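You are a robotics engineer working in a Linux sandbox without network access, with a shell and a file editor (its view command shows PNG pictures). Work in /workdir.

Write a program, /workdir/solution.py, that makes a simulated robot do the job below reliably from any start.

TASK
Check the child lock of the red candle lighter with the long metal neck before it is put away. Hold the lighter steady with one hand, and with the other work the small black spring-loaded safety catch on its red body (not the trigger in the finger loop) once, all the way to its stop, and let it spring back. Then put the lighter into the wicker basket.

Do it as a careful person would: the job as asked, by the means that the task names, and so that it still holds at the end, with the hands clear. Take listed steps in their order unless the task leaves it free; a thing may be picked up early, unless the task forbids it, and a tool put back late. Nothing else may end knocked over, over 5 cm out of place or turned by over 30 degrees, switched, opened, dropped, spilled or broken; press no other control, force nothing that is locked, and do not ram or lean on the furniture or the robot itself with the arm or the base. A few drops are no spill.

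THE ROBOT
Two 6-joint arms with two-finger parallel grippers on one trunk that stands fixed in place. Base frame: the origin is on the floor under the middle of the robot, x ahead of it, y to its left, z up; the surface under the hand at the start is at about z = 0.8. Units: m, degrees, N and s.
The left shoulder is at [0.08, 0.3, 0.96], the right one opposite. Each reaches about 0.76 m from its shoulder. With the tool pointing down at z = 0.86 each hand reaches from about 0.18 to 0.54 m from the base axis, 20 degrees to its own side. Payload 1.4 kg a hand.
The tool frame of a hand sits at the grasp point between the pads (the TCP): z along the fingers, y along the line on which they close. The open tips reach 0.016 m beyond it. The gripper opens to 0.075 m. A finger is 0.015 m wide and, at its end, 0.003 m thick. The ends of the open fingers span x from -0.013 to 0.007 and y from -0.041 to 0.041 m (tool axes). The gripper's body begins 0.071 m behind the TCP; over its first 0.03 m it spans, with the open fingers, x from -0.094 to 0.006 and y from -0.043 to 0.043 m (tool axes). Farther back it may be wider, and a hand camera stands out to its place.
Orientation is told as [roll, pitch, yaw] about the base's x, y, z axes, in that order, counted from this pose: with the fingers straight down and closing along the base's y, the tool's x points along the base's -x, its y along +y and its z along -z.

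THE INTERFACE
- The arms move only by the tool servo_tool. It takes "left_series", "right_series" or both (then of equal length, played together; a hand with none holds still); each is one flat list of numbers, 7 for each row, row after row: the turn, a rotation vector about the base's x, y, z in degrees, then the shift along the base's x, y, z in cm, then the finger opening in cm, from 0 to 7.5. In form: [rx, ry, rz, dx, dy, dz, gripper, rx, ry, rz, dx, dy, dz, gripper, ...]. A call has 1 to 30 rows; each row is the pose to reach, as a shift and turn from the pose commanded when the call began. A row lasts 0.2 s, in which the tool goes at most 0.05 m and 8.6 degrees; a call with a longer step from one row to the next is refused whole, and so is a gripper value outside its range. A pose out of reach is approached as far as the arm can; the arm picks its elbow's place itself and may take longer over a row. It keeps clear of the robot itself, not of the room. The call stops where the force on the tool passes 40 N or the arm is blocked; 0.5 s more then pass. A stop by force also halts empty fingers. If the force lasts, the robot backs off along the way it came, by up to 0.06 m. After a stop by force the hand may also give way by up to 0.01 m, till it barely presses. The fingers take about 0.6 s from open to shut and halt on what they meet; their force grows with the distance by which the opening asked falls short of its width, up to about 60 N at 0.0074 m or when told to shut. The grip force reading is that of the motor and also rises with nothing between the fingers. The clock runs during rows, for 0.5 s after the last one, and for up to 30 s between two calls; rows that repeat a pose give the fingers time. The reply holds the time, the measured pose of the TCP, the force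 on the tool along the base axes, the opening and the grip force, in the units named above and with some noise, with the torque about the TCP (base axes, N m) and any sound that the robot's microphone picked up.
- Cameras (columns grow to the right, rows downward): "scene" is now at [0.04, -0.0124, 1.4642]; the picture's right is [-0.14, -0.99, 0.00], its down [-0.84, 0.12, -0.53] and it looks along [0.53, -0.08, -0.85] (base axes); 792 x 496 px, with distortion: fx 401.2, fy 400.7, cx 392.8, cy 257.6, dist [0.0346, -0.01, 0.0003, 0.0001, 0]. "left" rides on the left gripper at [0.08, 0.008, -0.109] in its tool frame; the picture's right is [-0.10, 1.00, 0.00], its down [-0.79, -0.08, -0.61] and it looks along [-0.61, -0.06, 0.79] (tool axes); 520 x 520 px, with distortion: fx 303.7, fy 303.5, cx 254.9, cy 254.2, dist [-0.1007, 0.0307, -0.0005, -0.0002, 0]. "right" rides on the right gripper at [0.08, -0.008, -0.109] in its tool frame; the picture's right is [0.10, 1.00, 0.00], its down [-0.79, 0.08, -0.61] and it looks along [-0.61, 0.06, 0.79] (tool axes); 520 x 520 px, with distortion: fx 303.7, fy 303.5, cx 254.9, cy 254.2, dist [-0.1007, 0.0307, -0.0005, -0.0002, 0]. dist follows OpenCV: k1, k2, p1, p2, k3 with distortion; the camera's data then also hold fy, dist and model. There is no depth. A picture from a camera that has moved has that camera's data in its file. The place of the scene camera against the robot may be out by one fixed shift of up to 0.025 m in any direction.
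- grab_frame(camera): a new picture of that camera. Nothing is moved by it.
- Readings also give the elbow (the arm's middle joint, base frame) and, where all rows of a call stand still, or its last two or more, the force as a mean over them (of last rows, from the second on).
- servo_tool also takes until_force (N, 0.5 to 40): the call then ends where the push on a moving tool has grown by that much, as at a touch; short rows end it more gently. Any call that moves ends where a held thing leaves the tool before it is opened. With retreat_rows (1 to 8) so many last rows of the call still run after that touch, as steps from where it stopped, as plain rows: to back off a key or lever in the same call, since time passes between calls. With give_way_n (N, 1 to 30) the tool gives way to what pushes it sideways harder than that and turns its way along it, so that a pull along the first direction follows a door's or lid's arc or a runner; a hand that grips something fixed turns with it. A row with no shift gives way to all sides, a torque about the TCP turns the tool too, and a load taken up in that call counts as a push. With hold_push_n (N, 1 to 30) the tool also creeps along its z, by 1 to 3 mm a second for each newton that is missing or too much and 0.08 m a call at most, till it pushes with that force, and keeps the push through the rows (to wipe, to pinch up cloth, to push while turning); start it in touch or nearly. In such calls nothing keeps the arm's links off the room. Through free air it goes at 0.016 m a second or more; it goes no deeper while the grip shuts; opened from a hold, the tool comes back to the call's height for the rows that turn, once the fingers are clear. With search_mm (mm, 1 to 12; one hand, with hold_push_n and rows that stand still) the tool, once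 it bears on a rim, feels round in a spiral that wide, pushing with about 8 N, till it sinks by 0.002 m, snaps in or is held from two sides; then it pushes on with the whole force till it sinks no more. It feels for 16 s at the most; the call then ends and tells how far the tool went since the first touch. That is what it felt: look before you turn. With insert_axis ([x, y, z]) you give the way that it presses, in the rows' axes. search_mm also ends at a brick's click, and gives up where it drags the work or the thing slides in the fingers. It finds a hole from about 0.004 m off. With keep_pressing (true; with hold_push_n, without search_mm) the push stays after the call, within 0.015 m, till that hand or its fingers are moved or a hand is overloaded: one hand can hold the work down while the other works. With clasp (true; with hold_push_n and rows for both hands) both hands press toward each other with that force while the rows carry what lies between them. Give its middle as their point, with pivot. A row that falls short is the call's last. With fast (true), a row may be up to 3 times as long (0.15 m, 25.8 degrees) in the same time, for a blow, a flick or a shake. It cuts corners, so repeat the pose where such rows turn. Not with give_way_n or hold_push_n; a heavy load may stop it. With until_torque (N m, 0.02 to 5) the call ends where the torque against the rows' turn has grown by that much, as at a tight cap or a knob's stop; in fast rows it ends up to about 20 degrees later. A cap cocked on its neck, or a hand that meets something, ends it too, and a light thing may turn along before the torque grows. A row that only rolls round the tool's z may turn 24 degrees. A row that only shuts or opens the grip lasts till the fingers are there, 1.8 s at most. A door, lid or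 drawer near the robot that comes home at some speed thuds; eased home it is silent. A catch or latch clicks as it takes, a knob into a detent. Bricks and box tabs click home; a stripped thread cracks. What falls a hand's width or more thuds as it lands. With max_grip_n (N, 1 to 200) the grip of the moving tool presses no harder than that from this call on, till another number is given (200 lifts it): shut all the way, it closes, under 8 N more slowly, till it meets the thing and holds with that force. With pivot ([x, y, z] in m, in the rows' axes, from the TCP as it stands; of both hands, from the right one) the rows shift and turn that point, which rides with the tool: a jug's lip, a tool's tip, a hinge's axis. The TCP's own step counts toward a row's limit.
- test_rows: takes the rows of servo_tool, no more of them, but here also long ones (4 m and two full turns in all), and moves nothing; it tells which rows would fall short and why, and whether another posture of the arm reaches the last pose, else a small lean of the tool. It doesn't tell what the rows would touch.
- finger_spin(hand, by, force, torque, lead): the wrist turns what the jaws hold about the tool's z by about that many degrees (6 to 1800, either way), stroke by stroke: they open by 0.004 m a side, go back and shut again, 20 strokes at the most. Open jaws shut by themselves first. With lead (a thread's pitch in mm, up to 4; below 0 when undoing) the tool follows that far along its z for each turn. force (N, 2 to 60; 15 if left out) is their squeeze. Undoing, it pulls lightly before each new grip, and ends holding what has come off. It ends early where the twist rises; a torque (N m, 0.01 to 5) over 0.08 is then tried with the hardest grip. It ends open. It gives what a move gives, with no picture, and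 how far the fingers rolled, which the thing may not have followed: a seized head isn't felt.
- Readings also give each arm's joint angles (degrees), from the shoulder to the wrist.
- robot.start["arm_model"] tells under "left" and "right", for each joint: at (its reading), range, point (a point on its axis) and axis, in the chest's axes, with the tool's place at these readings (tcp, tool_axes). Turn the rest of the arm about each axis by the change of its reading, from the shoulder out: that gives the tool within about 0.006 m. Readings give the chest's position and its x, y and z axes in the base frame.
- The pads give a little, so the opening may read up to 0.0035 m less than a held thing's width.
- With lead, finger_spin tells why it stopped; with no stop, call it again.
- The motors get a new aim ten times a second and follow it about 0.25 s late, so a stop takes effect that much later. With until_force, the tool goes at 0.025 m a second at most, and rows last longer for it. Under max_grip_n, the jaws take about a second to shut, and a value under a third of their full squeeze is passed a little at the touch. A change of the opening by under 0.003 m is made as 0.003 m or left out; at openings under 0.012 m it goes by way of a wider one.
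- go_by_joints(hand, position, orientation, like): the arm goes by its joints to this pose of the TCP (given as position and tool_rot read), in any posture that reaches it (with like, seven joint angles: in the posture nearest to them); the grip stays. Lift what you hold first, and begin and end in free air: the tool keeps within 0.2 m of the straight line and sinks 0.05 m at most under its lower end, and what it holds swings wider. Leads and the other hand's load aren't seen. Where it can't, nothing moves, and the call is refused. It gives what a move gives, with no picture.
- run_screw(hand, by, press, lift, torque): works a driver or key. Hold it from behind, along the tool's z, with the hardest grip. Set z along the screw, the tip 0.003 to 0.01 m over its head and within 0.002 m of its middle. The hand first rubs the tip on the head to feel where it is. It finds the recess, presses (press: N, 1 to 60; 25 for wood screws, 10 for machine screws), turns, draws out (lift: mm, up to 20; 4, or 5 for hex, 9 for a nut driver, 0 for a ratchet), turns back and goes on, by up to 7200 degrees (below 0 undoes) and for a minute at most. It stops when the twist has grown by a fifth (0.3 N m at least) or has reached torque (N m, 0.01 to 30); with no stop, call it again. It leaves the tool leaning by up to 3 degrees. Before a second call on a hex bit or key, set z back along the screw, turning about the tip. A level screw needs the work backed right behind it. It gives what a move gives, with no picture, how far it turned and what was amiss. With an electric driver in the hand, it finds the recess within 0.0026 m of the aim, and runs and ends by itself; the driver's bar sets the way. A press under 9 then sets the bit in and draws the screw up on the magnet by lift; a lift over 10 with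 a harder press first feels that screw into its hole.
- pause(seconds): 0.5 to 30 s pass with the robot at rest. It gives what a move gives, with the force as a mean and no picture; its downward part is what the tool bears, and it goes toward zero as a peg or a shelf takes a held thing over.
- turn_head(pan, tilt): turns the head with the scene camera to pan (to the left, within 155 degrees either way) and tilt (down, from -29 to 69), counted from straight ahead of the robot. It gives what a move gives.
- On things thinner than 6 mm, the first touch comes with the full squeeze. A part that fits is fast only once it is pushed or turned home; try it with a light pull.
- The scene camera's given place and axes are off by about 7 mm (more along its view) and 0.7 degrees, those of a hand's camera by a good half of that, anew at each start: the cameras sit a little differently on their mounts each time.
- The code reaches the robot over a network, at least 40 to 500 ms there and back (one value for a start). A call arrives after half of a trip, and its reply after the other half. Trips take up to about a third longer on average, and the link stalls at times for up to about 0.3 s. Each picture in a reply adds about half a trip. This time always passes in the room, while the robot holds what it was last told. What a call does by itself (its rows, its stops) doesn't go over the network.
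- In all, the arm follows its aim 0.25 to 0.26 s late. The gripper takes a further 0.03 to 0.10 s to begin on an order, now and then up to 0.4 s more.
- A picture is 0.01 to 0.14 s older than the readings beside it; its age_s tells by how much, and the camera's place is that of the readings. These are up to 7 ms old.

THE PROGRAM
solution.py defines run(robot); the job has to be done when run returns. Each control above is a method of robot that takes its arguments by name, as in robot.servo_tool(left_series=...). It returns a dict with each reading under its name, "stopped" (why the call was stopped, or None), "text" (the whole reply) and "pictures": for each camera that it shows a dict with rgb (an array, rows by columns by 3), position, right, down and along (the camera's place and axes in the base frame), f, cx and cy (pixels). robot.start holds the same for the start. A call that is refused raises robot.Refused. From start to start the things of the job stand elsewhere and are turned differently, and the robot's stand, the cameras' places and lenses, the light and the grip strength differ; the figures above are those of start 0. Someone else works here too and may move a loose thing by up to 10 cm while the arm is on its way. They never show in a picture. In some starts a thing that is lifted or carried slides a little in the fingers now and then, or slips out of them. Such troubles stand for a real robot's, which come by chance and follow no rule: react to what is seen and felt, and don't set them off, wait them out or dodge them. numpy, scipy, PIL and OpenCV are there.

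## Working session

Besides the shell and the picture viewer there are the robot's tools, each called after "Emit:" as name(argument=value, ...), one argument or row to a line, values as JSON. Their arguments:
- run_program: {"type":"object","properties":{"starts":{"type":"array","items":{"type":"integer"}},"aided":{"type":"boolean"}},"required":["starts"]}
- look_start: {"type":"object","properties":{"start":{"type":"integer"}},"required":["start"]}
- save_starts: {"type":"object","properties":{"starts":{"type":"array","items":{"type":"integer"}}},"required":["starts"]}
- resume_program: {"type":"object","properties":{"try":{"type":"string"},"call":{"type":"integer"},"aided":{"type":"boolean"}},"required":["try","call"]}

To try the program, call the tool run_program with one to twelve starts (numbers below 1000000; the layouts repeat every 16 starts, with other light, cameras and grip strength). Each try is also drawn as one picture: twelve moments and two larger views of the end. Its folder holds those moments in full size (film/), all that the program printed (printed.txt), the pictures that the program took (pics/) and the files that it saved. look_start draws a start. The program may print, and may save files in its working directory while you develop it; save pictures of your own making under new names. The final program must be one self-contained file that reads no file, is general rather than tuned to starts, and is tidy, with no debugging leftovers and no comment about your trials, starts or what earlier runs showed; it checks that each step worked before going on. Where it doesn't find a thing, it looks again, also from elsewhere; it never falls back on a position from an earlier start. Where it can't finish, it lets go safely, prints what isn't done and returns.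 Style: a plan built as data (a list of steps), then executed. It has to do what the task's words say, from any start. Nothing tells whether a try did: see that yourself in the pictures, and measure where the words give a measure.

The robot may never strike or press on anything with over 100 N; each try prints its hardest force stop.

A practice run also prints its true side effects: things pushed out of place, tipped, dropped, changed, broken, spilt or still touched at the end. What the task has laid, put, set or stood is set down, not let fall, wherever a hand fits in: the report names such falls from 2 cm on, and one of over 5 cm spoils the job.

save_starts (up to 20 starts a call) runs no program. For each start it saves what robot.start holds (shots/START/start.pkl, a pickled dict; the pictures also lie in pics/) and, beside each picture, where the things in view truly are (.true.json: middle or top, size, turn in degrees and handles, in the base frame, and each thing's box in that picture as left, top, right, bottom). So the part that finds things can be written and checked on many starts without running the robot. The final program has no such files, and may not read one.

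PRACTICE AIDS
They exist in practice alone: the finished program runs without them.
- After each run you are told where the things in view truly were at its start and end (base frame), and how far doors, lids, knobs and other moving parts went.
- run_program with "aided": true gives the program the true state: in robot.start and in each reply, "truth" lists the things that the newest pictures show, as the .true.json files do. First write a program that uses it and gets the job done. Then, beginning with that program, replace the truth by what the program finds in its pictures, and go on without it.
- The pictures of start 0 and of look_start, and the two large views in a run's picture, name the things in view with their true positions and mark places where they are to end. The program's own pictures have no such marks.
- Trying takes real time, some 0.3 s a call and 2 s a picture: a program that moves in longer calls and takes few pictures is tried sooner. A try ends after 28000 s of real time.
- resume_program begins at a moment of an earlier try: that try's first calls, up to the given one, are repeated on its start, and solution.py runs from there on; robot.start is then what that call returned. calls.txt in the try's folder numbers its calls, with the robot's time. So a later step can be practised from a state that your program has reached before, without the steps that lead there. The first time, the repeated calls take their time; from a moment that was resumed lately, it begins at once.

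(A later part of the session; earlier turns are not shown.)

```bash
cd /workdir && cat src/20_vision.py src/22_basket.py src/23_table.py
```

```text
# ---------------------------------------------------------------- vision

class View:
    """A picture with the camera that took it."""

    def __init__(self, picture, shift=np.zeros(3)):
        self.rgb = picture["rgb"].astype(np.float32)
        axes = np.column_stack([picture[name] for name in ("right", "down", "along")])
        self.pose = Pose(np.array(picture["position"]) + shift, Rotation.from_matrix(axes).as_matrix())
        self.matrix = np.array([[picture["f"], 0, picture["cx"]],
                                [0, picture.get("fy", picture["f"]), picture["cy"]], [0, 0, 1.0]])
        self.dist = np.array(picture.get("dist", np.zeros(5)), float)

    def project(self, points):
        """Pixels of points in the base frame; far outside the picture for those out of view."""
        local = self.pose.inner(points)
        x, y = np.moveaxis(local[..., :2] / np.maximum(local[..., 2:], 1e-6), -1, 0)
        k1, k2, p1, p2, k3 = self.dist
        r2 = np.minimum(x * x + y * y, 3.0)
        gain = 1 + r2 * (k1 + r2 * (k2 + r2 * k3))
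        bent = np.stack([x * gain + 2 * p1 * x * y + p2 * (r2 + 2 * x * x),
                         y * gain + p1 * (r2 + 2 * y * y) + 2 * p2 * x * y], -1)
        return np.where(r2[..., None] < 3.0, bent * np.diag(self.matrix)[:2] + self.matrix[:2, 2], -1e3)

    def rays(self, pixels):
        """Unit directions in the base frame through pixels."""
        flat = cv2.undistortPoints(np.array(pixels, float).reshape(-1, 1, 2), self.matrix, self.dist)[:, 0]
        directions = np.c_[flat, np.ones(len(flat))] @ self.pose.R.T
        return directions / np.linalg.norm(directions, axis=1, keepdims=True)

    def on_plane(self, pixels, height):
        directions = self.rays(pixels)
        return self.pose.p + directions * ((height - self.pose.p[2]) / directions[:, 2:])

    def balanced(self):
        """Red, green and blue, scaled so that the bright, nearly grey surfaces are white."""
        smooth = cv2.GaussianBlur(self.rgb, (0, 0), 0.7)
        colours = smooth[::4, ::4].reshape(-1, 3)
        grey = colours[(np.ptp(colours, axis=1) < 0.3 * colours.max(1)) & (colours.max(1) < 250)]
        bright = grey[grey.sum(1) >= np.percentile(grey.sum(1), 75)] if len(grey) else colours
        return np.moveaxis(smooth / np.maximum(np.median(bright, axis=0), 1), -1, 0)


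def sample(image, pixels):
    """Values of a one-channel image at pixels, 0 outside it."""
    return ndimage.map_coordinates(image, [pixels[..., 1], pixels[..., 0]], order=1)


def find_fingertip(view, expected):
    """The pixel at the very end of the dark finger that points up the picture near the expected one."""
    left, top = np.round(expected).astype(int) - 30
    patch = cv2.GaussianBlur(view.rgb.max(2), (0, 0), 0.8)[top:top + 70, left:left + 60]
    finger, ground = np.percentile(patch, [5, 75])
    dark = patch < (finger + ground) / 2
    labels, _ = ndimage.label(dark)
    bottom = labels[-1][labels[-1] > 0]
    if ground < 1.8 * finger or not len(bottom):
        return None
    shape = labels == np.bincount(bottom).argmax()
    first = np.argmax(shape.any(1))
    if not 6 < first < 54 or shape[first + 5].sum() > 18 or shape[first + 12].sum() > 28:
        return None
    cover = np.clip((ground - patch) / (ground - finger), 0, 1) * ndimage.binary_dilation(shape, iterations=2)
    end = cover[first - 2:first + 5]
    column = (end.sum(0) @ np.arange(60)) / end.sum()
    rows_covered = end[:, int(round(column)) - 1:int(round(column)) + 2].mean(1).sum()
    return np.array([left + column, top + first + 4.5 - rows_covered])


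def mount_error(view, tool, gap):
    """How far the hand camera sits from its given place, in tool axes, told from the open fingertips."""
    tips = tool.outer([FINGERTIP + [0, side * (gap / 2 + FINGERTIP_HALF_THICKNESS), 0] for side in (-1, 1)])
    seen = [find_fingertip(view, pixel) for pixel in view.project(tips)]
    if any(pixel is None for pixel in seen):
        return None
    fit = least_squares(lambda shift: (view.project(tips - tool.R @ shift) - seen).ravel(), np.zeros(3), x_scale=1e-3)
    return fit.x if np.abs(fit.fun).max() < 2.5 and np.linalg.norm(fit.x) < 0.015 else None


def finger_mask(view, tool, gap):
    """The pixels that a hand's own fingers may cover in its camera."""
    mask = np.zeros(view.rgb.shape[:2], np.uint8)
    for side, (near, far) in itertools.product((-1, 1), zip(FINGER_SECTIONS, FINGER_SECTIONS[1:])):
        corners = [[x, side * (gap / 2 + y), z] for z, back, thickness in (near, far)
                   for x in (0.0065, back) for y in (0, thickness)]
        cv2.fillConvexPoly(mask, cv2.convexHull(np.round(view.project(tool.outer(corners))).astype(np.int32)), 1)
    rail = view.project(tool.outer([[-0.01, -0.04, -0.05], [-0.01, 0.04, -0.05]]))
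    mask[int(rail[:, 1].min()):] = 1
    return ndimage.binary_dilation(mask, iterations=3)


class RedParts:
    """What a view shows of dark red things: their mask, and sub-pixel points on their outline."""

    def __init__(self, view, hidden=None):
        red, green, blue = view.balanced()
        self.view = view
        self.hidden = np.zeros(red.shape, bool) if hidden is None else hidden
        self.brightness = red
        self.strength = np.clip(red + blue - 2 * green, 0, None)
        core = (red > 1.55 * green) & (blue > 0.95 * green) & (red > 1.25 * blue) & (self.strength > 0.10)
        fringe = (red > 1.18 * green) & (blue > 0.95 * green) & (red > 1.08 * blue) & (self.strength > 0.08)
        self.mask = ndimage.binary_propagation(ndimage.binary_opening(core, np.ones((2, 2))), mask=fringe)

    def outline(self, near):
        """Pixels where the red ends within the mask `near`, and the brightness just beyond each."""
        contours, _ = cv2.findContours((self.mask & near).astype(np.uint8), cv2.RETR_LIST, cv2.CHAIN_APPROX_NONE)
        if not contours:
            return np.zeros((0, 2)), np.zeros(0)
        pixels = np.vstack(contours)[:, 0].astype(float)
        soft = cv2.GaussianBlur(self.mask.astype(np.float32), (0, 0), 1.2)
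        outward = -np.stack([sample(slope, pixels) for slope in np.gradient(soft)[::-1]], -1)
        outward /= np.maximum(np.linalg.norm(outward, axis=1, keepdims=True), 1e-6)
        steps = np.arange(-3.5, 3.6, 0.5)
        across = pixels[:, None] + steps[:, None] * outward[:, None]
        profile = sample(self.strength, across)
        inside, outside = profile[:, :8].max(1), profile[:, -3:].mean(1)
        level = (inside + outside) / 2
        last = len(steps) - 1 - np.argmax(profile[:, ::-1] >= level[:, None], axis=1)
        rows, after = np.arange(len(pixels)), np.minimum(last + 1, len(steps) - 1)
        drop = np.maximum(profile[rows, last] - profile[rows, after], 1e-6)
        reach = steps[last] + 0.5 * np.clip((profile[rows, last] - level) / drop, 0, 1)
        free = sample((~self.hidden).astype(np.float32), across).min(1) > 0.99
        good = free & (outside < 0.45 * inside) & (last < after)
        beyond = sample(self.brightness, across[:, -1]) / np.maximum(sample(self.brightness, across[:, 3]), 1e-6)
        return (pixels + reach[:, None] * outward)[good], beyond[good]


def rough_lighter_poses(red, height):
    """Level poses, best first, at which the lighter's outline from above covers the red seen at this height."""
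    cell = 0.003
    xs, ys = np.arange(0.10, 0.90, cell), np.arange(-0.50, 0.50, cell)
    grid = np.stack(np.broadcast_arrays(xs[:, None], ys[None, :], height), -1)
    pixels = red.view.project(grid)
    open_view = sample((~red.hidden).astype(np.float32), pixels)
    evidence = (sample(red.mask.astype(np.float32), pixels) * 1.25 - 0.25) * open_view
    offsets = np.arange(-26, 27) * cell
    patch = np.stack(np.broadcast_arrays(offsets[:, None], offsets[None, :], 0.0), -1)
    found = []
    for flip, yaw in itertools.product((0, np.pi), np.radians(np.arange(0, 360, 6))):
        axes = turn(UP * yaw) @ turn([flip, 0, 0])
        distance = red_parts_distance(patch @ axes - [BODY_HALF[0], 0, 0])
        template = np.where(distance < 0.002, 1.0, np.where((distance > 0.006) & (distance < 0.016), -0.6, 0.0))
        score = cv2.filter2D(evidence, -1, template.astype(np.float32)) / (template > 0).sum()
        i, j = np.unravel_index(score.argmax(), score.shape)
        found.append((score[i, j], Pose(grid[i, j] + axes[:, 0] * BODY_HALF[0], axes)))
    found.sort(key=lambda item: -item[0])
    poses = []
    for score, pose in found:
        unlike = all(np.linalg.norm(turn_between(pose.R, other.R)) > 0.6 for other in poses)
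        if score > max(0.25, 0.6 * found[0][0]) and unlike:
            poses.append(pose)
    return poses[:4]


def nearest_approach(distance, origin, directions):
    """The least signed distance to a flat solid about the plane z = 0 along each ray from the origin."""
    steepness = np.abs(directions[:, 2])
    aim = np.minimum(abs(origin[2]) / np.maximum(steepness, 1e-3), 2.0)
    reach = BODY_HALF[2] / np.maximum(steepness, 0.2)
    for _ in range(2):
        depths = aim[:, None] + reach[:, None] * np.linspace(-1, 1, 9)
        values = distance(origin + depths[..., None] * directions[:, None])
        aim, reach = depths[np.arange(len(aim)), values.argmin(1)], reach / 4
    return values.min(1)


@dataclass(frozen=True)
class Sighting:
    """The lighter's pose, the turn that the camera truly has beyond its reading, and the fit's quality."""
    pose: Pose
    twist: np.ndarray
    quality: float


def fit_lighter(red, guess, spreads, pivot, twist=np.zeros(3)):
    """Fits the outline of the red parts. The camera is truly turned about the pivot by about `twist`.

    The spreads tell how far the guess's height, its yaw and the twist may be off.
    """
    view = red.view
    box = np.array(list(itertools.product((-0.125, 0.02), (-0.06, 0.035), (-0.02, 0.02))))
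    corners = view.project(guess.turned(-twist, pivot).outer(box))
    near = np.zeros(red.mask.shape, np.uint8)
    cv2.fillConvexPoly(near, cv2.convexHull(np.round(corners).astype(np.int32)), 1)
    pixels, beyond = red.outline(near > 0)
    if len(pixels) < 40:
        return Sighting(guess, twist, 0.0)
    every = max(1, len(pixels) // 220)
    directions, on_light = view.rays(pixels[::every]), beyond[::every] > 0.8
    pixel_size = np.linalg.norm(guess.p - view.pose.p) / view.matrix[0, 0]

    def pose_of(values):
        return Pose(guess.p + values[:3], turn(UP * values[3]) @ guess.R)

    def misses(values):
        seen = pose_of(values).turned(-values[4:], pivot)
        return nearest_approach(red_parts_distance, seen.inner(view.pose.p), directions @ seen.R) / pixel_size

    def residuals(values, tolerance):
        miss = misses(values) / tolerance
        priors = np.r_[values[2] / spreads[0], values[3] / spreads[1], (values[4:] - twist) / spreads[2]]
        return np.r_[np.where(on_light, 0.5, 0.25) * miss / np.sqrt(1 + miss ** 2 / 2), priors]

    values = np.r_[np.zeros(4), twist]
    for tolerance in (6.0, 2.0, 0.7):
        values = least_squares(residuals, values, args=(tolerance,), x_scale=[1e-3] * 3 + [1e-2] * 4,
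                               max_nfev=12, ftol=1e-3).x
    quality = np.mean(np.abs(misses(values)[on_light]) < 1.0) if on_light.sum() > 20 else 0.0
    return Sighting(pose_of(values), values[4:], quality)


def find_lighter(view, height):
    """The pose of the lighter that lies at this height anywhere in a view from afar, or None."""
    red = RedParts(view)
    sightings = [fit_lighter(red, guess, (0.001, 1.0, 0.001), view.pose.p) for guess in rough_lighter_poses(red, height)]
    best = max(sightings, key=lambda sighting: sighting.quality, default=None)
    return best.pose if best and best.quality > 0.6 else None


def shows_lighter_at(red, lighter):
    """Whether a view agrees with this pose: red along the body and none along the neck, as far as both show."""
    for along, wanted in ((np.r_[-0.095:-0.045:0.004, -0.02:-0.006:0.002], 1), (np.r_[0.014:0.08:0.004], 0)):
        pixels = red.view.project(lighter.outer(np.outer(along, [1, 0, 0]) + [0, 0, 0.005]))
        showing = pixels[sample((~red.hidden).astype(np.float32), pixels) > 0.99]
        if len(showing) > 3 and abs(sample(red.mask.astype(np.float32), showing).mean() - wanted) > 0.5:
            return False
    return True


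def catch_travel(red, lighter):
    """How far the catch's front edge stands ahead of its place of rest, or None where it doesn't show."""
    rest, top = CATCH_CENTRE[0] + CATCH_HALF[0], CATCH_CENTRE[2] + CATCH_HALF[2] - CATCH_ROUNDING / 2
    along = np.arange(-0.009, rest - 0.005, -0.0002)
    points = np.stack(np.broadcast_arrays(along[:, None], np.linspace(-0.003, 0.003, 5), top), -1)
    profile = sample(red.strength, red.view.project(lighter.outer(points))).mean(1)
    level = profile[:20].max() / 2
    dark = np.nonzero((profile < level) & (np.arange(len(along)) > profile[:20].argmax()))[0]
    return along[dark[0]] - rest if level > 0.04 and len(dark) else None


def wicker_mask(view):
    """The pixels of the largest tan, woven patch in a view."""
    red, green, blue = view.balanced()
    tan = cv2.GaussianBlur((red - blue) / np.maximum(red + blue, 0.05), (0, 0), 1.0) > 0.2
    tan &= cv2.GaussianBlur(green - blue - 0.25 * (red - blue), (0, 0), 1.0) > 0
    labels, count = ndimage.label(ndimage.binary_opening(ndimage.binary_closing(tan, iterations=2), iterations=3))
    if not count:
        return np.zeros(tan.shape, bool)
    weave = np.abs(red - cv2.GaussianBlur(red, (0, 0), 3.0)) > 0.03
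    return ndimage.binary_fill_holes(labels == 1 + np.argmax(ndimage.sum(weave, labels, range(1, count + 1))))


def hull_outline(mask):
    """Pixels of a mask's outline that lie on its convex hull, clear of the picture's border."""
    contours, _ = cv2.findContours(mask.astype(np.uint8), cv2.RETR_EXTERNAL, cv2.CHAIN_APPROX_NONE)
    if not contours:
        return np.zeros((0, 2))
    pixels = np.vstack(contours)[:, 0]
    hull = cv2.convexHull(pixels)
    free = ndimage.binary_erosion(np.ones_like(mask), iterations=6)
    return np.array([pixel for pixel in pixels[::4].astype(float) if free[int(pixel[1]), int(pixel[0])]
                     and cv2.pointPolygonTest(hull, tuple(pixel), True) < 4]).reshape(-1, 2)


def basket_misses(basket, origin, directions):
    """By how much rays pass outside the basket's silhouette, or inside it."""
    origin, directions = basket.inner(origin), directions @ basket.R
    heights = np.linspace(0.004, BASKET_HEIGHT - BASKET_WALL / 2, 12)
    depths = (heights - origin[2]) / np.minimum(directions[:, 2:], -1e-3)
    return basket_outside(origin + depths[..., None] * directions[:, None]).min(1) * np.abs(directions[:, 2])


def fit_basket(view, pixels, guess, spreads):
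    """Fits the silhouette to outline pixels, from a guess whose x, y, z and yaw are off by about `spreads`."""
    directions = view.rays(pixels)

    def unpack(values):
        return Pose(guess.p + values[:3], turn(UP * values[3]) @ guess.R)

    def residuals(values, tolerance):
        miss = basket_misses(unpack(values), view.pose.p, directions) / tolerance
        return np.r_[0.5 * miss / np.sqrt(1 + miss ** 2 / 2), values / spreads]

    values = np.zeros(4)
    for tolerance in (0.03, 0.008, 0.003):
        values = least_squares(residuals, values, args=(tolerance,), x_scale=[1e-3] * 3 + [1e-2], max_nfev=15).x
    return unpack(values), np.mean(np.abs(basket_misses(unpack(values), view.pose.p, directions)) < 0.005)


def find_basket(view):
    """The pose of the middle of the basket's foot in a view that shows most of it, or None."""
    mask = wicker_mask(view)
    pixels = hull_outline(mask)
    if len(pixels) < 50:
        return None
    x, y = view.on_plane([np.argwhere(mask).mean(0)[::-1]], TABLE_Z + BASKET_HEIGHT / 2)[0, :2]
    fits = [fit_basket(view, pixels, Pose.level(x, y, TABLE_Z, yaw), [0.1, 0.1, 0.015, 1.0])
            for yaw in np.radians([0, 45, 90, 135])]
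    basket, quality = max(fits, key=lambda fit: fit[1])
    return basket if quality > 0.7 else None


def find_table_edge(view, place, height):
    """The x at which the light table top ends between a place on it and the robot."""
    xs = np.arange(place[0], place[0] - 0.25, -0.002)
    grid = np.stack(np.broadcast_arrays(xs[:, None], place[1] + np.linspace(-0.26, 0.26, 53), height), -1)
    brightness = np.log(np.maximum(sample(view.rgb.mean(2), view.project(grid)), 1))
    drop = np.median(brightness[:-5] - brightness[5:], axis=1)
    sharp = np.nonzero(drop > 0.2)[0]
    return xs[sharp[0] + 3] if len(sharp) else xs[-1]
```

```bash
cd /workdir && cat src/30_arm.py src/40_grasps.py
```

```text
# ---------------------------------------------------------------- the arms and the room they need

SHOULDER = np.array([0.06, 0.3, 0.96])
SHOULDER_OFFSET, UPPER_ARM, FOREARM, WRIST_LINK = 0.02, 0.264, 0.2522, 0.074
ELBOW_OFFSET = np.radians(13.76)
WRIST_IN_TOOL = np.array([-0.044, 0.0, -0.1663])
JOINT_RANGES = np.radians([[-148, 173], [-88, 118], [2, 175], [-88, 88], [2, 178], [-118, 118]])


def arm_plane(swing):
    """The outward direction and the normal of the upright plane in which an arm bends."""
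    return np.array([np.cos(swing), np.sin(swing), 0]), np.array([-np.sin(swing), np.cos(swing), 0])


def joint_angles(hand, tool):
    """The six joint angles for a tool pose, and about how far the tool may move before a joint is at its end."""
    side = SIDE[hand]
    wrist = tool.outer(WRIST_IN_TOOL) - SHOULDER * [1, side, 1]
    swing = np.arctan2(wrist[1], wrist[0])
    outward, normal = arm_plane(swing)
    fingers = tool.R[:, 2]
    pitch = np.arctan2(fingers @ outward, fingers[2]) % (2 * np.pi)
    out, up = wrist @ outward - SHOULDER_OFFSET - WRIST_LINK * np.sin(pitch), wrist[2] - WRIST_LINK * np.cos(pitch)
    cosine = (out ** 2 + up ** 2 - UPPER_ARM ** 2 - FOREARM ** 2) / (2 * UPPER_ARM * FOREARM)
    bend = np.arccos(np.clip(cosine, -1, 1))
    lift = np.arctan2(out, up) - np.arctan2(FOREARM * np.sin(bend), UPPER_ARM + FOREARM * np.cos(bend))
    elbow = bend + ELBOW_OFFSET
    unrolled = np.cos(pitch) * outward - np.sin(pitch) * UP
    roll = np.arctan2(-tool.R[:, 1] @ unrolled, tool.R[:, 0] @ unrolled)
    angles = np.array([-side * swing, lift, elbow, pitch - lift - elbow,
                       np.pi / 2 + side * np.arcsin(np.clip(fingers @ normal, -1, 1)), -side * roll])
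    to_limit = np.min([angles - JOINT_RANGES[:, 0], JOINT_RANGES[:, 1] - angles])
    return angles, min(0.15 * to_limit, 1.5 * (UPPER_ARM + FOREARM - np.hypot(out, up)))


def arm_posture(hand, angles):
    """The tool pose, the places of shoulder, elbow, forearm's end and wrist, and the wrist's hinge axis."""
    side = SIDE[hand]
    outward, normal = arm_plane(-side * angles[0])
    pitch = angles[1:4].sum()
    links = [np.sin(angle) * outward + np.cos(angle) * UP
             for angle in (angles[1], angles[1] + angles[2] - ELBOW_OFFSET, pitch)]
    joints = np.cumsum([SHOULDER * [1, side, 1] + SHOULDER_OFFSET * outward,
                        UPPER_ARM * links[0], FOREARM * links[1], WRIST_LINK * links[2]], axis=0)
    aside, roll = side * (angles[4] - np.pi / 2), -side * angles[5]
    hinge = np.cos(pitch) * outward - np.sin(pitch) * UP
    fingers = np.cos(aside) * links[2] + np.sin(aside) * normal
    across = np.cos(aside) * normal - np.sin(aside) * links[2]
    axes = np.column_stack([np.cos(roll) * hinge + np.sin(roll) * across,
                            np.cos(roll) * across - np.sin(roll) * hinge, fingers])
    return Pose(joints[3] - axes @ WRIST_IN_TOOL, axes), joints, hinge


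def chain(start, end, radius, count):
    """Spheres, as rows of x, y, z and radius, along a line."""
    share = np.arange(count)[:, None] / (count - 1)
    return np.hstack([np.add(start, share * np.subtract(end, start)), np.full_like(share, radius)])


def placed(spheres, pose):
    return np.hstack([pose.outer(spheres[:, :3]), spheres[:, 3:]])


@functools.lru_cache
def gripper_spheres(hand, gap):
    """Spheres in the tool frame that cover the fingers, their rail, the motor and the camera."""
    parts = [chain([-0.044, 0, -0.105], WRIST_IN_TOOL, 0.03, 4),
             chain([0.0, 0, -0.1], [0.08, 0.008 * SIDE[hand], -0.112], 0.012, 5),
             chain([0.08, 0.008 * SIDE[hand], -0.112], [0.086, 0.008 * SIDE[hand], -0.122], 0.018, 2)]
    for side in (-1, 1):
        for z, back, thickness in FINGER_SECTIONS:
            y = side * min(gap / 2 + thickness / 2, 0.04)
            parts.append(chain([0.006 - thickness / 2, y, z - thickness / 2],
                               [back + thickness / 2, y, z - thickness / 2], thickness / 2, 4))
        parts += [chain([-0.005, side * 0.031, z], [-0.082, side * 0.031, z], 0.014, 5) for z in (-0.063, -0.089)]
    return np.vstack(parts)


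def arm_spheres(hand, tool, gap):
    """Spheres in the base frame that cover an arm with its gripper."""
    _, joints, hinge = arm_posture(hand, joint_angles(hand, tool)[0])
    return np.vstack([placed(gripper_spheres(hand, round(gap, 3)), tool),
                      chain(joints[0], joints[1], 0.05, 6), chain(joints[1], joints[2], 0.047, 8),
                      chain(joints[3], joints[3] - 0.055 * hinge, 0.036, 3)])


LIGHTER_SPHERES = np.vstack([chain([-0.092, 0, 0], [-0.011, 0, 0], 0.0135, 6),
                             chain([-0.047, -0.034, 0], [-0.01, -0.034, 0], 0.004, 3),
                             chain([0.0, 0, 0], [NECK_LENGTH, 0, 0], NECK_RADIUS, 9)])


def basket_clearance(basket, spheres):
    points = basket.inner(spheres[:, :3])
    aside = np.abs(basket_outside(points) + BASKET_WALL / 2)
    above = np.maximum(points[:, 2] - (BASKET_HEIGHT - BASKET_WALL / 2), 0)
    return np.min(np.hypot(aside, above) - BASKET_WALL / 2 - spheres[:, 3])


def mutual_clearance(some, others):
    return np.min(cdist(some[:, :3], others[:, :3]) - some[:, 3:] - others[:, 3])


# ---------------------------------------------------------------- grasps and ways

FINGERTIPS_MIDDLE = np.array([0.002, 0.0, 0.016])
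NECK_OPENING = 0.04
RELEASE_OPENING = 0.028
PINCH_OPENING = 0.054
HOVER = 0.06
# Points of the lighter that belong over the table: the body's end, its middle of weight and the neck's held part.
SUPPORTED = np.array([[-0.095, 0, 0], [-0.03, 0, 0], [0.115, 0, 0]])


def fingertips_at(point, axes):
    return Pose(np.array(point) - axes @ FINGERTIPS_MIDDLE, axes)


def neck_grasp(along, facing, pitch, roll=0.0):
    """Fingers astride the neck with their tips on the table, in the frame of the lighter as it lies.

    The camera is on the side of the neck's tip for facing 1, on the side of the body for -1.
    """
    axes = turn([roll, 0, 0]) @ turn([0, pitch, 0]) @ np.diag([facing, -facing, -1.0])
    return fingertips_at([along, 0, -BODY_HALF[2]], axes)


def catch_grasp(facing):
    """One fingertip on the body behind the catch, the other just over the neck in front of the body."""
    axes = turn([0, np.radians(8.5), 0]) @ np.array([[0, facing, 0], [facing, 0, 0], [0, 0, -1.0]])
    return fingertips_at([-0.02, 0, 0.009], axes)


def lying_frame(lighter):
    """The frame with the lighter's origin and heading whose z is up, whichever side the lighter lies on."""
    return Pose.level(*lighter.p, lighter.yaw)


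def optimise(slacks, spreads, wanted, starts=None):
    """Values, small against their spreads, that bring all slacks up to the wanted one: cost, values, least slack."""
    def residuals(values):
        return np.r_[np.maximum(wanted - slacks(values), 0) / 0.005, values / spreads]

    start = min(starts or [np.zeros(len(spreads))], key=lambda values: np.linalg.norm(residuals(values)))
    fit = least_squares(residuals, start, x_scale=spreads, max_nfev=30, ftol=1e-3)
    return fit.cost, fit.x, slacks(fit.x).min()


@dataclass(frozen=True)
class Room:
    """What a hand has to keep clear of: its joints' ends, the basket and the other arm."""
    hand: str
    twist: np.ndarray
    basket: Pose
    other_arm: np.ndarray = None

    def slacks(self, tool, gap, load=None):
        """The distances left at a tool pose; `load` is the pose of the held lighter in the tool's frame."""
        spheres = arm_spheres(self.hand, tool, gap)
        slacks = [joint_angles(self.hand, tool.turned(-self.twist, tool.p))[1], basket_clearance(self.basket, spheres)]
        if load is not None:
            slacks.append(basket_clearance(self.basket, placed(LIGHTER_SPHERES, tool @ load)) + 0.005)
        if self.other_arm is not None:
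            slacks.append(mutual_clearance(spheres, self.other_arm))
        return np.array(slacks)


def steps_between(start, end):
    return max(1, int(np.ceil(max(np.linalg.norm(end.p - start.p) / 0.03,
                                  np.linalg.norm(turn_between(start.R, end.R)) / np.radians(6)))))


def line(start, end, count=None):
    count = count or steps_between(start, end)
    return [start.toward(end, step / count) for step in range(1, count + 1)]


def within_reach(hand, tool):
    """The tool pose, with the fingers leaning outward as far as the arm needs to reach it with ease."""
    _, normal = arm_plane(-SIDE[hand] * joint_angles(hand, tool)[0][0])
    leaning = [tool.turned(-normal * lean, tool.p) for lean in np.radians(np.arange(0, 45, 4))]
    return max(leaning, key=lambda pose: min(joint_angles(hand, pose)[1], 0.025))


def sweep(hand, start, end):
    """A straight way on which the tool turns the way round that the wrist allows."""
    first, last = joint_angles(hand, start)[0], joint_angles(hand, end)[0]
    shares = np.linspace(0, 1, min(steps_between(start, end), 4) + 1)[1:-1]
    marks = [Pose(start.p + share * (end.p - start.p), arm_posture(hand, first + share * (last - first))[0].R)
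             for share in shares]
    marks = [start] + [within_reach(hand, mark) for mark in marks] + [end]
    return [pose for before, after in zip(marks, marks[1:]) for pose in line(before, after)]


def rising_places(hand, start, end, load):
    """Poses, best first, from which to rise. A load first goes low toward its goal, away from the table's edge."""
    if load is not None:
        ahead = (end.p - start.p) * [1, 1, 0]
        heading = wrap((end @ load).yaw - (start @ load).yaw)
        for share, yaw in itertools.product(np.arange(0.7, -0.25, -0.1), (heading, 0.0)):
            yield within_reach(hand, start.turned(yaw * UP, start.p).shifted(share * ahead))
    yield start


def find_way(room, start, end, gap, load=None):
    """Tool poses from start to end, by way of the lowest height that leaves enough room."""
    def slacks(tool):
        lowest = tool.p[2] if load is None else placed(LIGHTER_SPHERES, tool @ load)[:, 2].min()
        return np.r_[room.slacks(tool, gap, load), lowest - TABLE_Z]

    def spare(way):
        return min(np.min(slacks(pose) - wanted) for pose in way)

    hand, ways = room.hand, []
    wanted = np.minimum(np.minimum(slacks(start), slacks(end)) - 0.006, 0.022)
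    for foot in rising_places(hand, start, end, load):
        lead = sweep(hand, start, foot)
        if foot is not start and spare(lead) < 0:
            continue
        for height in TABLE_Z + np.array([0.08, 0.12, 0.16, 0.2, 0.24]):
            up, over = (within_reach(hand, pose.shifted(max(height - pose.p[2], 0) * UP)) for pose in (foot, end))
            way = lead + line(foot, up) + sweep(hand, up, over) + line(over, end)
            ways.append((spare(way), way))
            if ways[-1][0] >= 0:
                return way
    best, way = max(ways, key=lambda item: item[0])
    if best < -0.015:
        raise Trouble(f"the {hand} arm has no free way")
    return way


@dataclass(frozen=True)
class Check:
    """Who does what at the check of the catch, and where the lighter lies for it."""
    holder: str
    hold: Pose
    worker: str
    pinch: Pose
    lighter: Pose
    slack: float


def plan_check(rooms, lighter, table_edge, may_move):
    """The best way for two hands to get at the lighter, where it lies or, if it may be moved, nearby."""
    plans = []
    for (holder, worker), facing in itertools.product(itertools.permutations(HANDS), (1, -1)):
        def arrange(values):
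            shift = values[1:] if may_move else np.zeros(3)
            pose = lighter.turned(UP * shift[2], lighter.p).shifted([*shift[:2], 0])
            return Check(holder, neck_grasp(0.115, 1, np.radians(30), values[0]), worker, catch_grasp(facing), pose, 0)

        def slacks(values):
            check = arrange(values)
            hold, pinch = check.lighter @ check.hold, check.lighter @ check.pinch
            beside = replace(rooms[worker], other_arm=arm_spheres(holder, hold, 0.0))
            return np.r_[rooms[holder].slacks(hold, NECK_OPENING), beside.slacks(pinch, PINCH_OPENING),
                         rooms[worker].slacks(pinch.shifted(HOVER / 2 * UP), PINCH_OPENING)[0] + 0.015,
                         check.lighter.outer(SUPPORTED)[:, 0] - table_edge + [0.02, -0.01, 0.015]]

        cost, values, slack = optimise(slacks, [0.05, 0.03, 0.03, 0.3][:4 if may_move else 1], 0.035)
        plans.append((cost, replace(arrange(values), slack=slack)))
    return min(plans, key=lambda plan: plan[0])[1]


def plan_shift(rooms, lighter, goal):
    """A hand, and its grasp of the neck, that can slide the lighter to the goal."""
    plans = []
    for hand, facing in itertools.product(HANDS, (1, -1)):
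        def grasp_of(values):
            return neck_grasp(0.045 + 0.035 * np.tanh(values[0]), facing, values[1], values[2])

        def slacks(values):
            return np.concatenate([rooms[hand].slacks((pose @ grasp_of(values)).shifted(height * UP), NECK_OPENING)
                                   for pose in (lighter, goal) for height in (0, HOVER)])

        cost, values, slack = optimise(slacks, [1.0, 0.15, 0.08], 0.035)
        plans.append((cost + (facing < 0), slack, hand, grasp_of(values)))
    _, slack, hand, grasp = min(plans, key=lambda plan: plan[0])
    if slack < 0.003:
        raise Trouble("no hand can get at the lighter's neck")
    return hand, grasp


def delivery_poses(basket, load, resting, values):
    """The tool's pose above the basket and the one at which the held lighter meets the basket's floor.

    `resting` is the turn in the basket's frame at which the lighter would lie flat along the basket.
    """
    along, across, yaw, roll, steepness = values
    axes = turn(UP * yaw) @ turn([roll, 0, 0]) @ resting
    lowest = np.min(LIGHTER_SPHERES[:, :3] @ axes[2] - LIGHTER_SPHERES[:, 3])
    down = basket @ Pose(np.array([along, across, BASKET_FLOOR - lowest]), axes) @ load.inverse()
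    way_up = (0.3 + steepness) * UP - (0.7 - steepness) * down.R[:, 2]
    return down.shifted(way_up / way_up[2] * (BASKET_HEIGHT + 0.025)), down


def delivery_slacks(room, load, resting, values):
    above, down = delivery_poses(room.basket, load, resting, values)
    return np.concatenate([room.slacks(above.toward(down, share), RELEASE_OPENING, load)
                           for share in (0.0, 0.3, 0.5, 0.7, 1.0)])


DELIVERY_SPREADS = [0.05, 0.03, 0.3, 0.25, 0.3]
DELIVERY_STARTS = [np.array([along, 0.05 * roll, 0, roll, 0.2])
                   for along in (-0.02, 0.02) for roll in (-0.7, -0.5, -0.25, 0, 0.25, 0.5, 0.7)]


def plan_carry(rooms, lighter):
    """The hand, its grasp near the neck's root and the lighter's turn in the basket that leave the most room."""
    frame, plans = lying_frame(lighter), []
    for hand, facing, heading in itertools.product(HANDS, (1, -1), (0, np.pi)):
        resting = turn(UP * heading) @ frame.R.T @ lighter.R

        def grasp_of(values):
            return neck_grasp(0.028 if facing > 0 else 0.017, facing, values[0], values[1])

        def slacks(values):
            tool = frame @ grasp_of(values)
            return np.r_[rooms[hand].slacks(tool, NECK_OPENING),
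                         rooms[hand].slacks(tool.shifted(HOVER * UP), NECK_OPENING),
                         delivery_slacks(rooms[hand], tool.inverse() @ lighter, resting, values[2:])]

        starts = [np.r_[0, 0, start] for start in DELIVERY_STARTS]
        cost, values, slack = optimise(slacks, [0.12, 0.06] + DELIVERY_SPREADS, 0.03, starts)
        swing = wrap(rooms[hand].basket.yaw + heading - lighter.yaw)
        plans.append((cost + swing ** 2, slack, hand, grasp_of(values), resting))
        DBG('carry', hand, facing, heading, 'cost %.1f slack %.0f' % (cost, slack * 1000), np.round(values, 3), level=2)  #D
    _, slack, hand, grasp, resting = min(plans, key=lambda plan: plan[0])
    if slack < -0.005:
        raise Trouble("no hand can take the lighter from where it lies to the basket's floor")
    return hand, grasp, resting


def plan_delivery(room, load, resting):
    """The tool's poses above the basket and on its floor for the lighter as it now sits in the fingers."""
    slacks = functools.partial(delivery_slacks, room, load, resting)
    _, values, slack = optimise(slacks, DELIVERY_SPREADS, 0.03, DELIVERY_STARTS)
    DBG('delivery slack %.0f' % (slack * 1000), np.round(values, 3))  #D
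    if slack < -0.005:
        raise Trouble("the hand doesn't reach the basket's floor")
    return delivery_poses(room.basket, load, resting, values)
```

```bash
cd /workdir && cat src/50_motion.py src/60_job.py src/90_run.py dev/harness.py
```

```text
# ---------------------------------------------------------------- moving

class Arm:
    """One arm with its gripper and camera. Its poses are those of the tool as it truly is turned."""

    def __init__(self, robot, hand, readings):
        self.robot, self.hand, self.readings = robot, hand, readings
        self.opening = OPEN
        self.twist = np.zeros(3)
        self.way_out = []
        self.mount = None
        self.learn_mount(robot.start["pictures"][hand])

    @property
    def reading(self):
        axes = Rotation.from_euler("xyz", self.readings[f"{self.hand}_tool_rot"], degrees=True).as_matrix()
        return Pose(np.array(self.readings[f"{self.hand}_position"]), axes @ np.diag([-1.0, 1.0, -1.0]))

    @property
    def tool(self):
        return self.reading.turned(self.twist, self.reading.p)

    @property
    def gap(self):
        return max(self.readings[f"{self.hand}_finger_gap"], 0.0)

    @property
    def holds_neck(self):
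        return self.opening == 0 and NECK_RADIUS < self.gap < 3 * NECK_RADIUS

    def learn_mount(self, picture):
        if self.mount is None and self.gap > 0.03:
            self.mount = mount_error(View(picture), self.reading, self.gap)

    def look(self):
        """A new view from the hand's camera, and the red in it."""
        picture = self.robot.grab_frame(camera=self.hand)["pictures"][self.hand]
        self.learn_mount(picture)
        view = View(picture, np.zeros(3) if self.mount is None else self.reading.R @ self.mount)
        return RedParts(view, finger_mask(view, self.reading, self.gap))

    def play(self, way, **options):
        """Sends the tool through these poses; returns why it stopped early, or None."""
        start = self.tool
        for first in range(0, len(way), 24):
            poses = way[first:first + 24]
            rows = [[*np.degrees(turn_between(start.R, pose.R)), *100 * (pose.p - start.p), 100 * self.opening]
                    for pose in poses]
            reply = self.robot.servo_tool(**{f"{self.hand}_series": np.ravel(rows).tolist()}, **options)
            self.readings.update(reply)
            if reply["stopped"]:
                return reply["stopped"]
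            start = poses[-1]
        return None

    def follow(self, way):
        stopped = self.play(way + way[-1:])
        if stopped:
            raise Trouble(f"the {self.hand} arm was stopped: {stopped}")

    def move(self, goal):
        self.follow(line(self.tool, goal))

    def feel_down(self, floor):
        """Sinks slowly toward the pose `floor` and beyond till the hand is borne; tells whether it is."""
        for _ in range(4):
            before, aim = self.tool, floor.shifted(-0.028 * UP)
            count = max(int(np.linalg.norm(aim.p - before.p) / 0.004), steps_between(before, aim))
            if not self.play(line(before, aim, count), until_force=8):
                return False
            if before.p[2] - self.tool.p[2] < 0.0015:
                return True
        return False

    def set_fingers(self, opening, force=200):
        self.opening = opening
        self.play([self.tool] * 3, max_grip_n=force)

    def back_out(self):
        """Leaves the place of work by the way the hand came."""
        while self.way_out:
            self.play(line(self.tool, self.way_out.pop()))


# ---------------------------------------------------------------- the job

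def park_pose(hand):
    return Pose(np.array([0.33, 0.33 * SIDE[hand], TABLE_Z + 0.13]), np.diag([-1.0, 1.0, -1.0]))


class Job:
    """The steps of the job, and what is known about the lighter and the basket."""

    def __init__(self, robot):
        self.robot = robot
        self.readings = dict(robot.start)
        self.arms = {hand: Arm(robot, hand, self.readings) for hand in HANDS}
        self.scene_shift = np.zeros(3)
        self.lighter = self.basket = self.table_edge = self.check = None
        self.carrier = self.resting = self.picked_at = None

    # ---- looking

    def scene_view(self):
        return View(self.robot.grab_frame(camera="scene")["pictures"]["scene"], self.scene_shift)

    def shift_scene(self, shift):
        """Corrects the scene camera's place, and with it what was found in its picture."""
        self.scene_shift = self.scene_shift + shift
        self.basket = self.basket.shifted(shift)
        self.table_edge += shift[0]

    def survey(self):
        """Finds the basket and the lighter; if need be with the arms aside and the head turned."""
        basket = lighter = None
        for head in (None, (0, 58), (22, 58), (-22, 58), (0, 68), (0, 45)):
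            if head:
                self.park()
                self.readings.update(self.robot.turn_head(pan=head[0], tilt=head[1]))
            view = self.scene_view()
            basket = find_basket(view) or basket
            lighter = basket and find_lighter(view, basket.p[2] + BODY_HALF[2])
            if lighter:
                lift = (TABLE_Z - basket.p[2]) * UP
                self.basket, self.lighter = basket, lighter.shifted(lift)
                self.table_edge = find_table_edge(view, lighter.outer([-BODY_HALF[0], 0, 0]), basket.p[2])
                self.shift_scene(lift)
                DBG('survey', head, 'lighter', self.lighter.p, np.degrees(self.lighter.yaw).round(1), 'basket', self.basket.p, np.degrees(self.basket.yaw).round(1), 'edge %.3f' % self.table_edge)  #D
                return
        raise Trouble("the lighter isn't in sight" if basket else "the basket isn't in sight")

    def first_sight(self, arm):
        """Finds the lighter in a hand's camera near where it is expected; returns by how much that was off."""
        red, pivot = arm.look(), arm.reading.p
        guesses = [pose.turned(arm.twist, pivot).p for pose in rough_lighter_poses(red, self.lighter.p[2] + 0.003)]
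        places = [self.lighter.p] + [np.r_[place[:2], self.lighter.p[2]] for place in guesses[:1]]
        best = max((fit_lighter(red, Pose(place, self.lighter.R), (0.007, 0.03, 0.05), pivot, arm.twist)
                    for place in places), key=lambda sighting: sighting.quality)
        offset = best.pose.p - self.lighter.p
        DBG('first sight', arm.hand, 'q %.2f' % best.quality, 'offset', offset * 1000, 'twist', np.degrees(best.twist))  #D
        if best.quality < 0.6 or np.linalg.norm(offset[:2]) > 0.04:
            raise Trouble("the lighter isn't where it was last seen")
        self.lighter, arm.twist = best.pose, best.twist
        return offset

    def sight(self, arm):
        """Measures the lighter's pose anew with a hand's camera; returns the red in that view."""
        red = arm.look()
        sighting = fit_lighter(red, self.lighter, (0.005, 0.03, 0.02), arm.reading.p, arm.twist)
        DBG('sight', arm.hand, 'q %.2f' % sighting.quality, 'offset', (sighting.pose.p - self.lighter.p) * 1000, 'twist', np.degrees(sighting.twist), 'tip', lying_frame(sighting.pose).inner(arm.reading.turned(sighting.twist, arm.reading.p).outer(FINGERTIPS_MIDDLE)) * 1000)  #D
        if sighting.quality < 0.35 or np.linalg.norm(sighting.pose.p - self.lighter.p) > 0.015:
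            raise Trouble("the lighter has moved")
        self.lighter, arm.twist = sighting.pose, sighting.twist
        return red

    # ---- moving

    def room(self, hand, mind_other_arm=False):
        other = self.arms[HANDS[hand == HANDS[0]]]
        spheres = arm_spheres(other.hand, other.tool, other.gap) if mind_other_arm else None
        return Room(hand, self.arms[hand].twist, self.basket, spheres)

    def rooms(self):
        return {hand: self.room(hand) for hand in HANDS}

    def travel(self, arm, goal, load=None):
        arm.follow(find_way(self.room(arm.hand, True), arm.tool, goal, max(arm.gap, arm.opening), load))

    def park(self, *arms):
        for arm in arms or self.arms.values():
            arm.back_out()
            if np.linalg.norm(arm.tool.p - park_pose(arm.hand).p) > 0.03:
                self.travel(arm, park_pose(arm.hand))

    def above(self, grasp, height):
        return (lying_frame(self.lighter) @ grasp).shifted(height * UP)

    def off_grasp(self, arm, grasp):
        """How far the fingertips are from their place in a grasp, along, across and above the lighter."""
        return lying_frame(self.lighter).inner(arm.tool.outer(FINGERTIPS_MIDDLE)) - grasp.outer(FINGERTIPS_MIDDLE)

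    def line_up(self, arm, grasp, tolerance, lean_tolerance):
        """Steers the fingertips by sight to just above their place in a grasp."""
        for _ in range(4):
            arm.move(self.above(grasp, 0.016))
            self.sight(arm)
            lean = np.linalg.norm(turn_between(arm.tool.R, self.above(grasp, 0).R))
            if np.abs(self.off_grasp(arm, grasp)[:2]).max() < tolerance and lean < lean_tolerance:
                return

    def take_neck(self, arm, grasp):
        """Shuts a hand on the neck of the lighter as it lies."""
        self.park(*(other for other in self.arms.values() if other is not arm))
        arm.opening = NECK_OPENING
        along = lying_frame(self.lighter).R[:, 0] * max(grasp.p[0] - 0.06, 0)
        self.travel(arm, self.above(grasp, HOVER).shifted(-along))
        self.shift_scene(self.first_sight(arm) * [1, 1, 0])
        arm.way_out = [self.above(grasp, HOVER)]
        self.line_up(arm, grasp, 0.005, np.radians(4))
        borne = arm.feel_down(self.above(grasp, 0))
        _, aside, high = self.off_grasp(arm, grasp)
        DBG('touch', borne, self.off_grasp(arm, grasp) * 1000, 'F', self.readings[arm.hand + '_wrist_force'])  #D
        if abs(aside) > 0.013 or high > 0.008:
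            raise Trouble("the fingers didn't get down on both sides of the neck")
        if not shows_lighter_at(arm.look(), lying_frame(self.lighter).turned(-arm.twist, arm.reading.p)):
            raise Trouble("the lighter has moved")
        arm.set_fingers(0.0)
        DBG('gap', arm.gap)  #D
        if not arm.holds_neck:
            raise Trouble("the fingers missed the lighter's neck")

    def let_go(self, arm):
        arm.set_fingers(NECK_OPENING)
        arm.back_out()

    # ---- checking the child lock

    def make_room(self):
        """Slides the lighter a little if both hands can't get at it where it lies."""
        self.check = plan_check(self.rooms(), self.lighter, self.table_edge, may_move=False)
        DBG('check', self.check.holder, 'slack %.0f' % (self.check.slack * 1000))  #D
        if self.check.slack > 0.018:
            return
        goal = plan_check(self.rooms(), self.lighter, self.table_edge, may_move=True).lighter
        hand, grasp = plan_shift(self.rooms(), self.lighter, goal)
        arm, from_basket = self.arms[hand], self.basket.inverse() @ goal
        self.take_neck(arm, grasp)
        start = arm.tool
        end = (self.basket @ from_basket).shifted((self.lighter.p[2] - goal.p[2]) * UP) @ self.lighter.inverse() @ start
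        raised = [pose.shifted(0.015 * UP) for pose in (start, end)]
        arm.way_out = [end.shifted(HOVER * UP)]
        arm.follow(line(start, raised[0], 2) + line(*raised, 2 * steps_between(*raised)))
        arm.feel_down(end)
        self.let_go(arm)
        self.park(arm)
        self.survey()
        self.check = plan_check(self.rooms(), self.lighter, self.table_edge, may_move=False)
        DBG('check', self.check.holder, 'slack %.0f' % (self.check.slack * 1000))  #D
        if self.check.slack < 0.008:
            raise Trouble("there is no room for both hands at the lighter")

    def hold(self):
        self.take_neck(self.arms[self.check.holder], self.check.hold)

    def reach_catch(self):
        arm, pinch = self.arms[self.check.worker], self.check.pinch
        if self.room(arm.hand, True).slacks(self.above(pinch, 0), PINCH_OPENING).min() < 0.003:
            raise Trouble("there is no room for the second hand")
        arm.opening = PINCH_OPENING
        self.travel(arm, self.above(pinch, HOVER).shifted(-0.025 * self.lighter.R[:, 0]))
        self.first_sight(arm)
        arm.way_out = [self.above(pinch, HOVER).shifted(-0.025 * self.lighter.R[:, 0])]
        for _ in range(4):
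            self.line_up(arm, pinch, 0.0025, np.radians(1.5))
            arm.feel_down(self.above(pinch, 0))
            self.sight(arm)
            DBG('touch', self.off_grasp(arm, pinch) * 1000, 'lean', np.degrees(turn_between(self.above(pinch, 0).R, arm.tool.R) @ self.lighter.R), 'F', self.readings[arm.hand + '_wrist_force'])  #D
            if np.all(np.abs(self.off_grasp(arm, pinch)) < [0.005, 0.0042, 0.003]):
                return
        raise Trouble("the fingertips don't get to the catch")

    def catch_shown(self, arm):
        red = self.sight(arm)
        travel = catch_travel(red, self.lighter.turned(-arm.twist, arm.reading.p))
        DBG('catch', None if travel is None else round(travel * 1000, 1), 'gap', arm.gap, 'grip', self.readings[arm.hand + '_finger_force'])  #D
        return travel

    def work_catch(self):
        arm = self.arms[self.check.worker]
        self.catch_shown(arm)
        arm.move(arm.tool.shifted(-0.004 * UP))
        arm.set_fingers(0.044)
        self.catch_shown(arm)
        for force in (28, 40):
            arm.set_fingers(0.02, force)
            self.catch_shown(arm)
        arm.set_fingers(PINCH_OPENING)
        self.catch_shown(arm)

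    def release(self):
        self.park(self.arms[self.check.worker])
        self.let_go(self.arms[self.check.holder])

    # ---- putting it away

    def pick_up(self):
        hand, grasp, self.resting = plan_carry(self.rooms(), self.lighter)
        self.carrier = self.arms[hand]
        self.take_neck(self.carrier, grasp)
        self.picked_at = self.carrier.tool
        self.load = self.carrier.tool.inverse() @ self.lighter
        self.carrier.move(self.picked_at.shifted(0.04 * UP))
        self.feel_load()

    def feel_load(self):
        arm = self.carrier
        if not arm.holds_neck:
            raise Trouble("the lighter has slipped out of the fingers")
        red = arm.look()
        sighting = fit_lighter(red, arm.reading @ self.load, (0.004, 0.02, 0.1), arm.reading.p)
        load = arm.reading.inverse() @ sighting.pose.turned(-sighting.twist, arm.reading.p)
        DBG('load q %.2f' % sighting.quality, 'slid', (load.p - self.load.p) * 1000, np.degrees(turn_between(self.load.R, load.R)), 'gap', arm.gap)  #D
        if sighting.quality > 0.6:
            self.load = load

    def carry(self):
        arm = self.carrier
        arm.way_out = []
        above, _ = plan_delivery(self.room(arm.hand), self.load, self.resting)
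        self.travel(arm, above, self.load)
        self.feel_load()
        self.scene_view()  #D

    def set_down(self):
        arm = self.carrier
        above, down = plan_delivery(self.room(arm.hand), self.load, self.resting)
        arm.move(above)
        arm.way_out = [above]
        arm.move(above.toward(down, 0.5))
        arm.look(); self.scene_view()  #D
        arm.move(above.toward(down, 0.85))
        met = arm.feel_down(down)
        DBG('floor', met, (arm.tool.p - down.p) * 1000, 'F', self.readings[arm.hand + '_wrist_force'])  #D
        self.feel_load()
        self.scene_view()  #D
        arm.set_fingers(RELEASE_OPENING)
        arm.look()  #D
        self.park(arm)

    def confirm(self):
        self.survey()

    def recover(self):
        for arm in self.arms.values():
            if arm.opening < NECK_OPENING:
                arm.set_fingers(NECK_OPENING)
        self.park()


PLAN = [
    ("check the child lock", [Job.survey, Job.make_room, Job.hold, Job.reach_catch, Job.work_catch, Job.release]),
    ("put the lighter into the basket", [Job.park, Job.survey, Job.pick_up, Job.carry, Job.set_down, Job.confirm]),
]


def run(robot):
    job = Job(robot)
    for name, steps in PLAN:
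        for attempt in range(3):
            try:
                for step in steps:
                    DBG('==', step.__name__)  #D
                    step(job)
                break
            except Trouble as trouble:
                print(f"{name}: {trouble}")
                job.recover()
        else:
            print("not done:", name)
            return


import pickle
np.set_printoptions(precision=3, suppress=True, linewidth=220)
class _Rec:
    def __init__(s, robot): s._r = robot; s.start = robot.start; s.Refused = robot.Refused; s.log = []; s.seen = None
    def __getattr__(s, name):
        def call(**kw):
            r = getattr(s._r, name)(**kw); s.log.append(((name, kw), r))
            if r.get('stopped') and 'until_force' not in kw: print('      STOP', len(s.log), r['stopped'])
            T = {t['name']: t for t in r.get('truth') or []}
            if 'lighter safety button' in T and name == 'grab_frame':
                now = (T['lighter safety button'].get('now'), T.get('lighter trigger', {}).get('now'), T['candle lighter']['centre'], T['candle lighter']['yaw'], T['candle lighter']['tilt'])
                if now != s.seen: print('        truth', len(s.log), *now)
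                s.seen = now
            return r
        return call
_run = run
def run(robot):
    global DBG
    rec = _Rec(robot); lines = []
    def DBG(*a, level=1):
        if level <= 1: lines.append(' '.join([f'[{len(rec.log)}]'] + [str(np.round(x, 1 if np.abs(x).max() > 1.3 else 3)) if isinstance(x, np.ndarray) else str(x) for x in a]))
    global print
    import builtins
    def print(*a):
        t = ' '.join(map(str, a)); lines.append(t)
        if not t.startswith('        truth'): builtins.print(t)
    try: _run(rec)
    finally:
        pickle.dump((robot.start, rec.log), open('log.pkl', 'wb')); open('dbg.txt', 'w').write('\n'.join(lines) + '\n')
```

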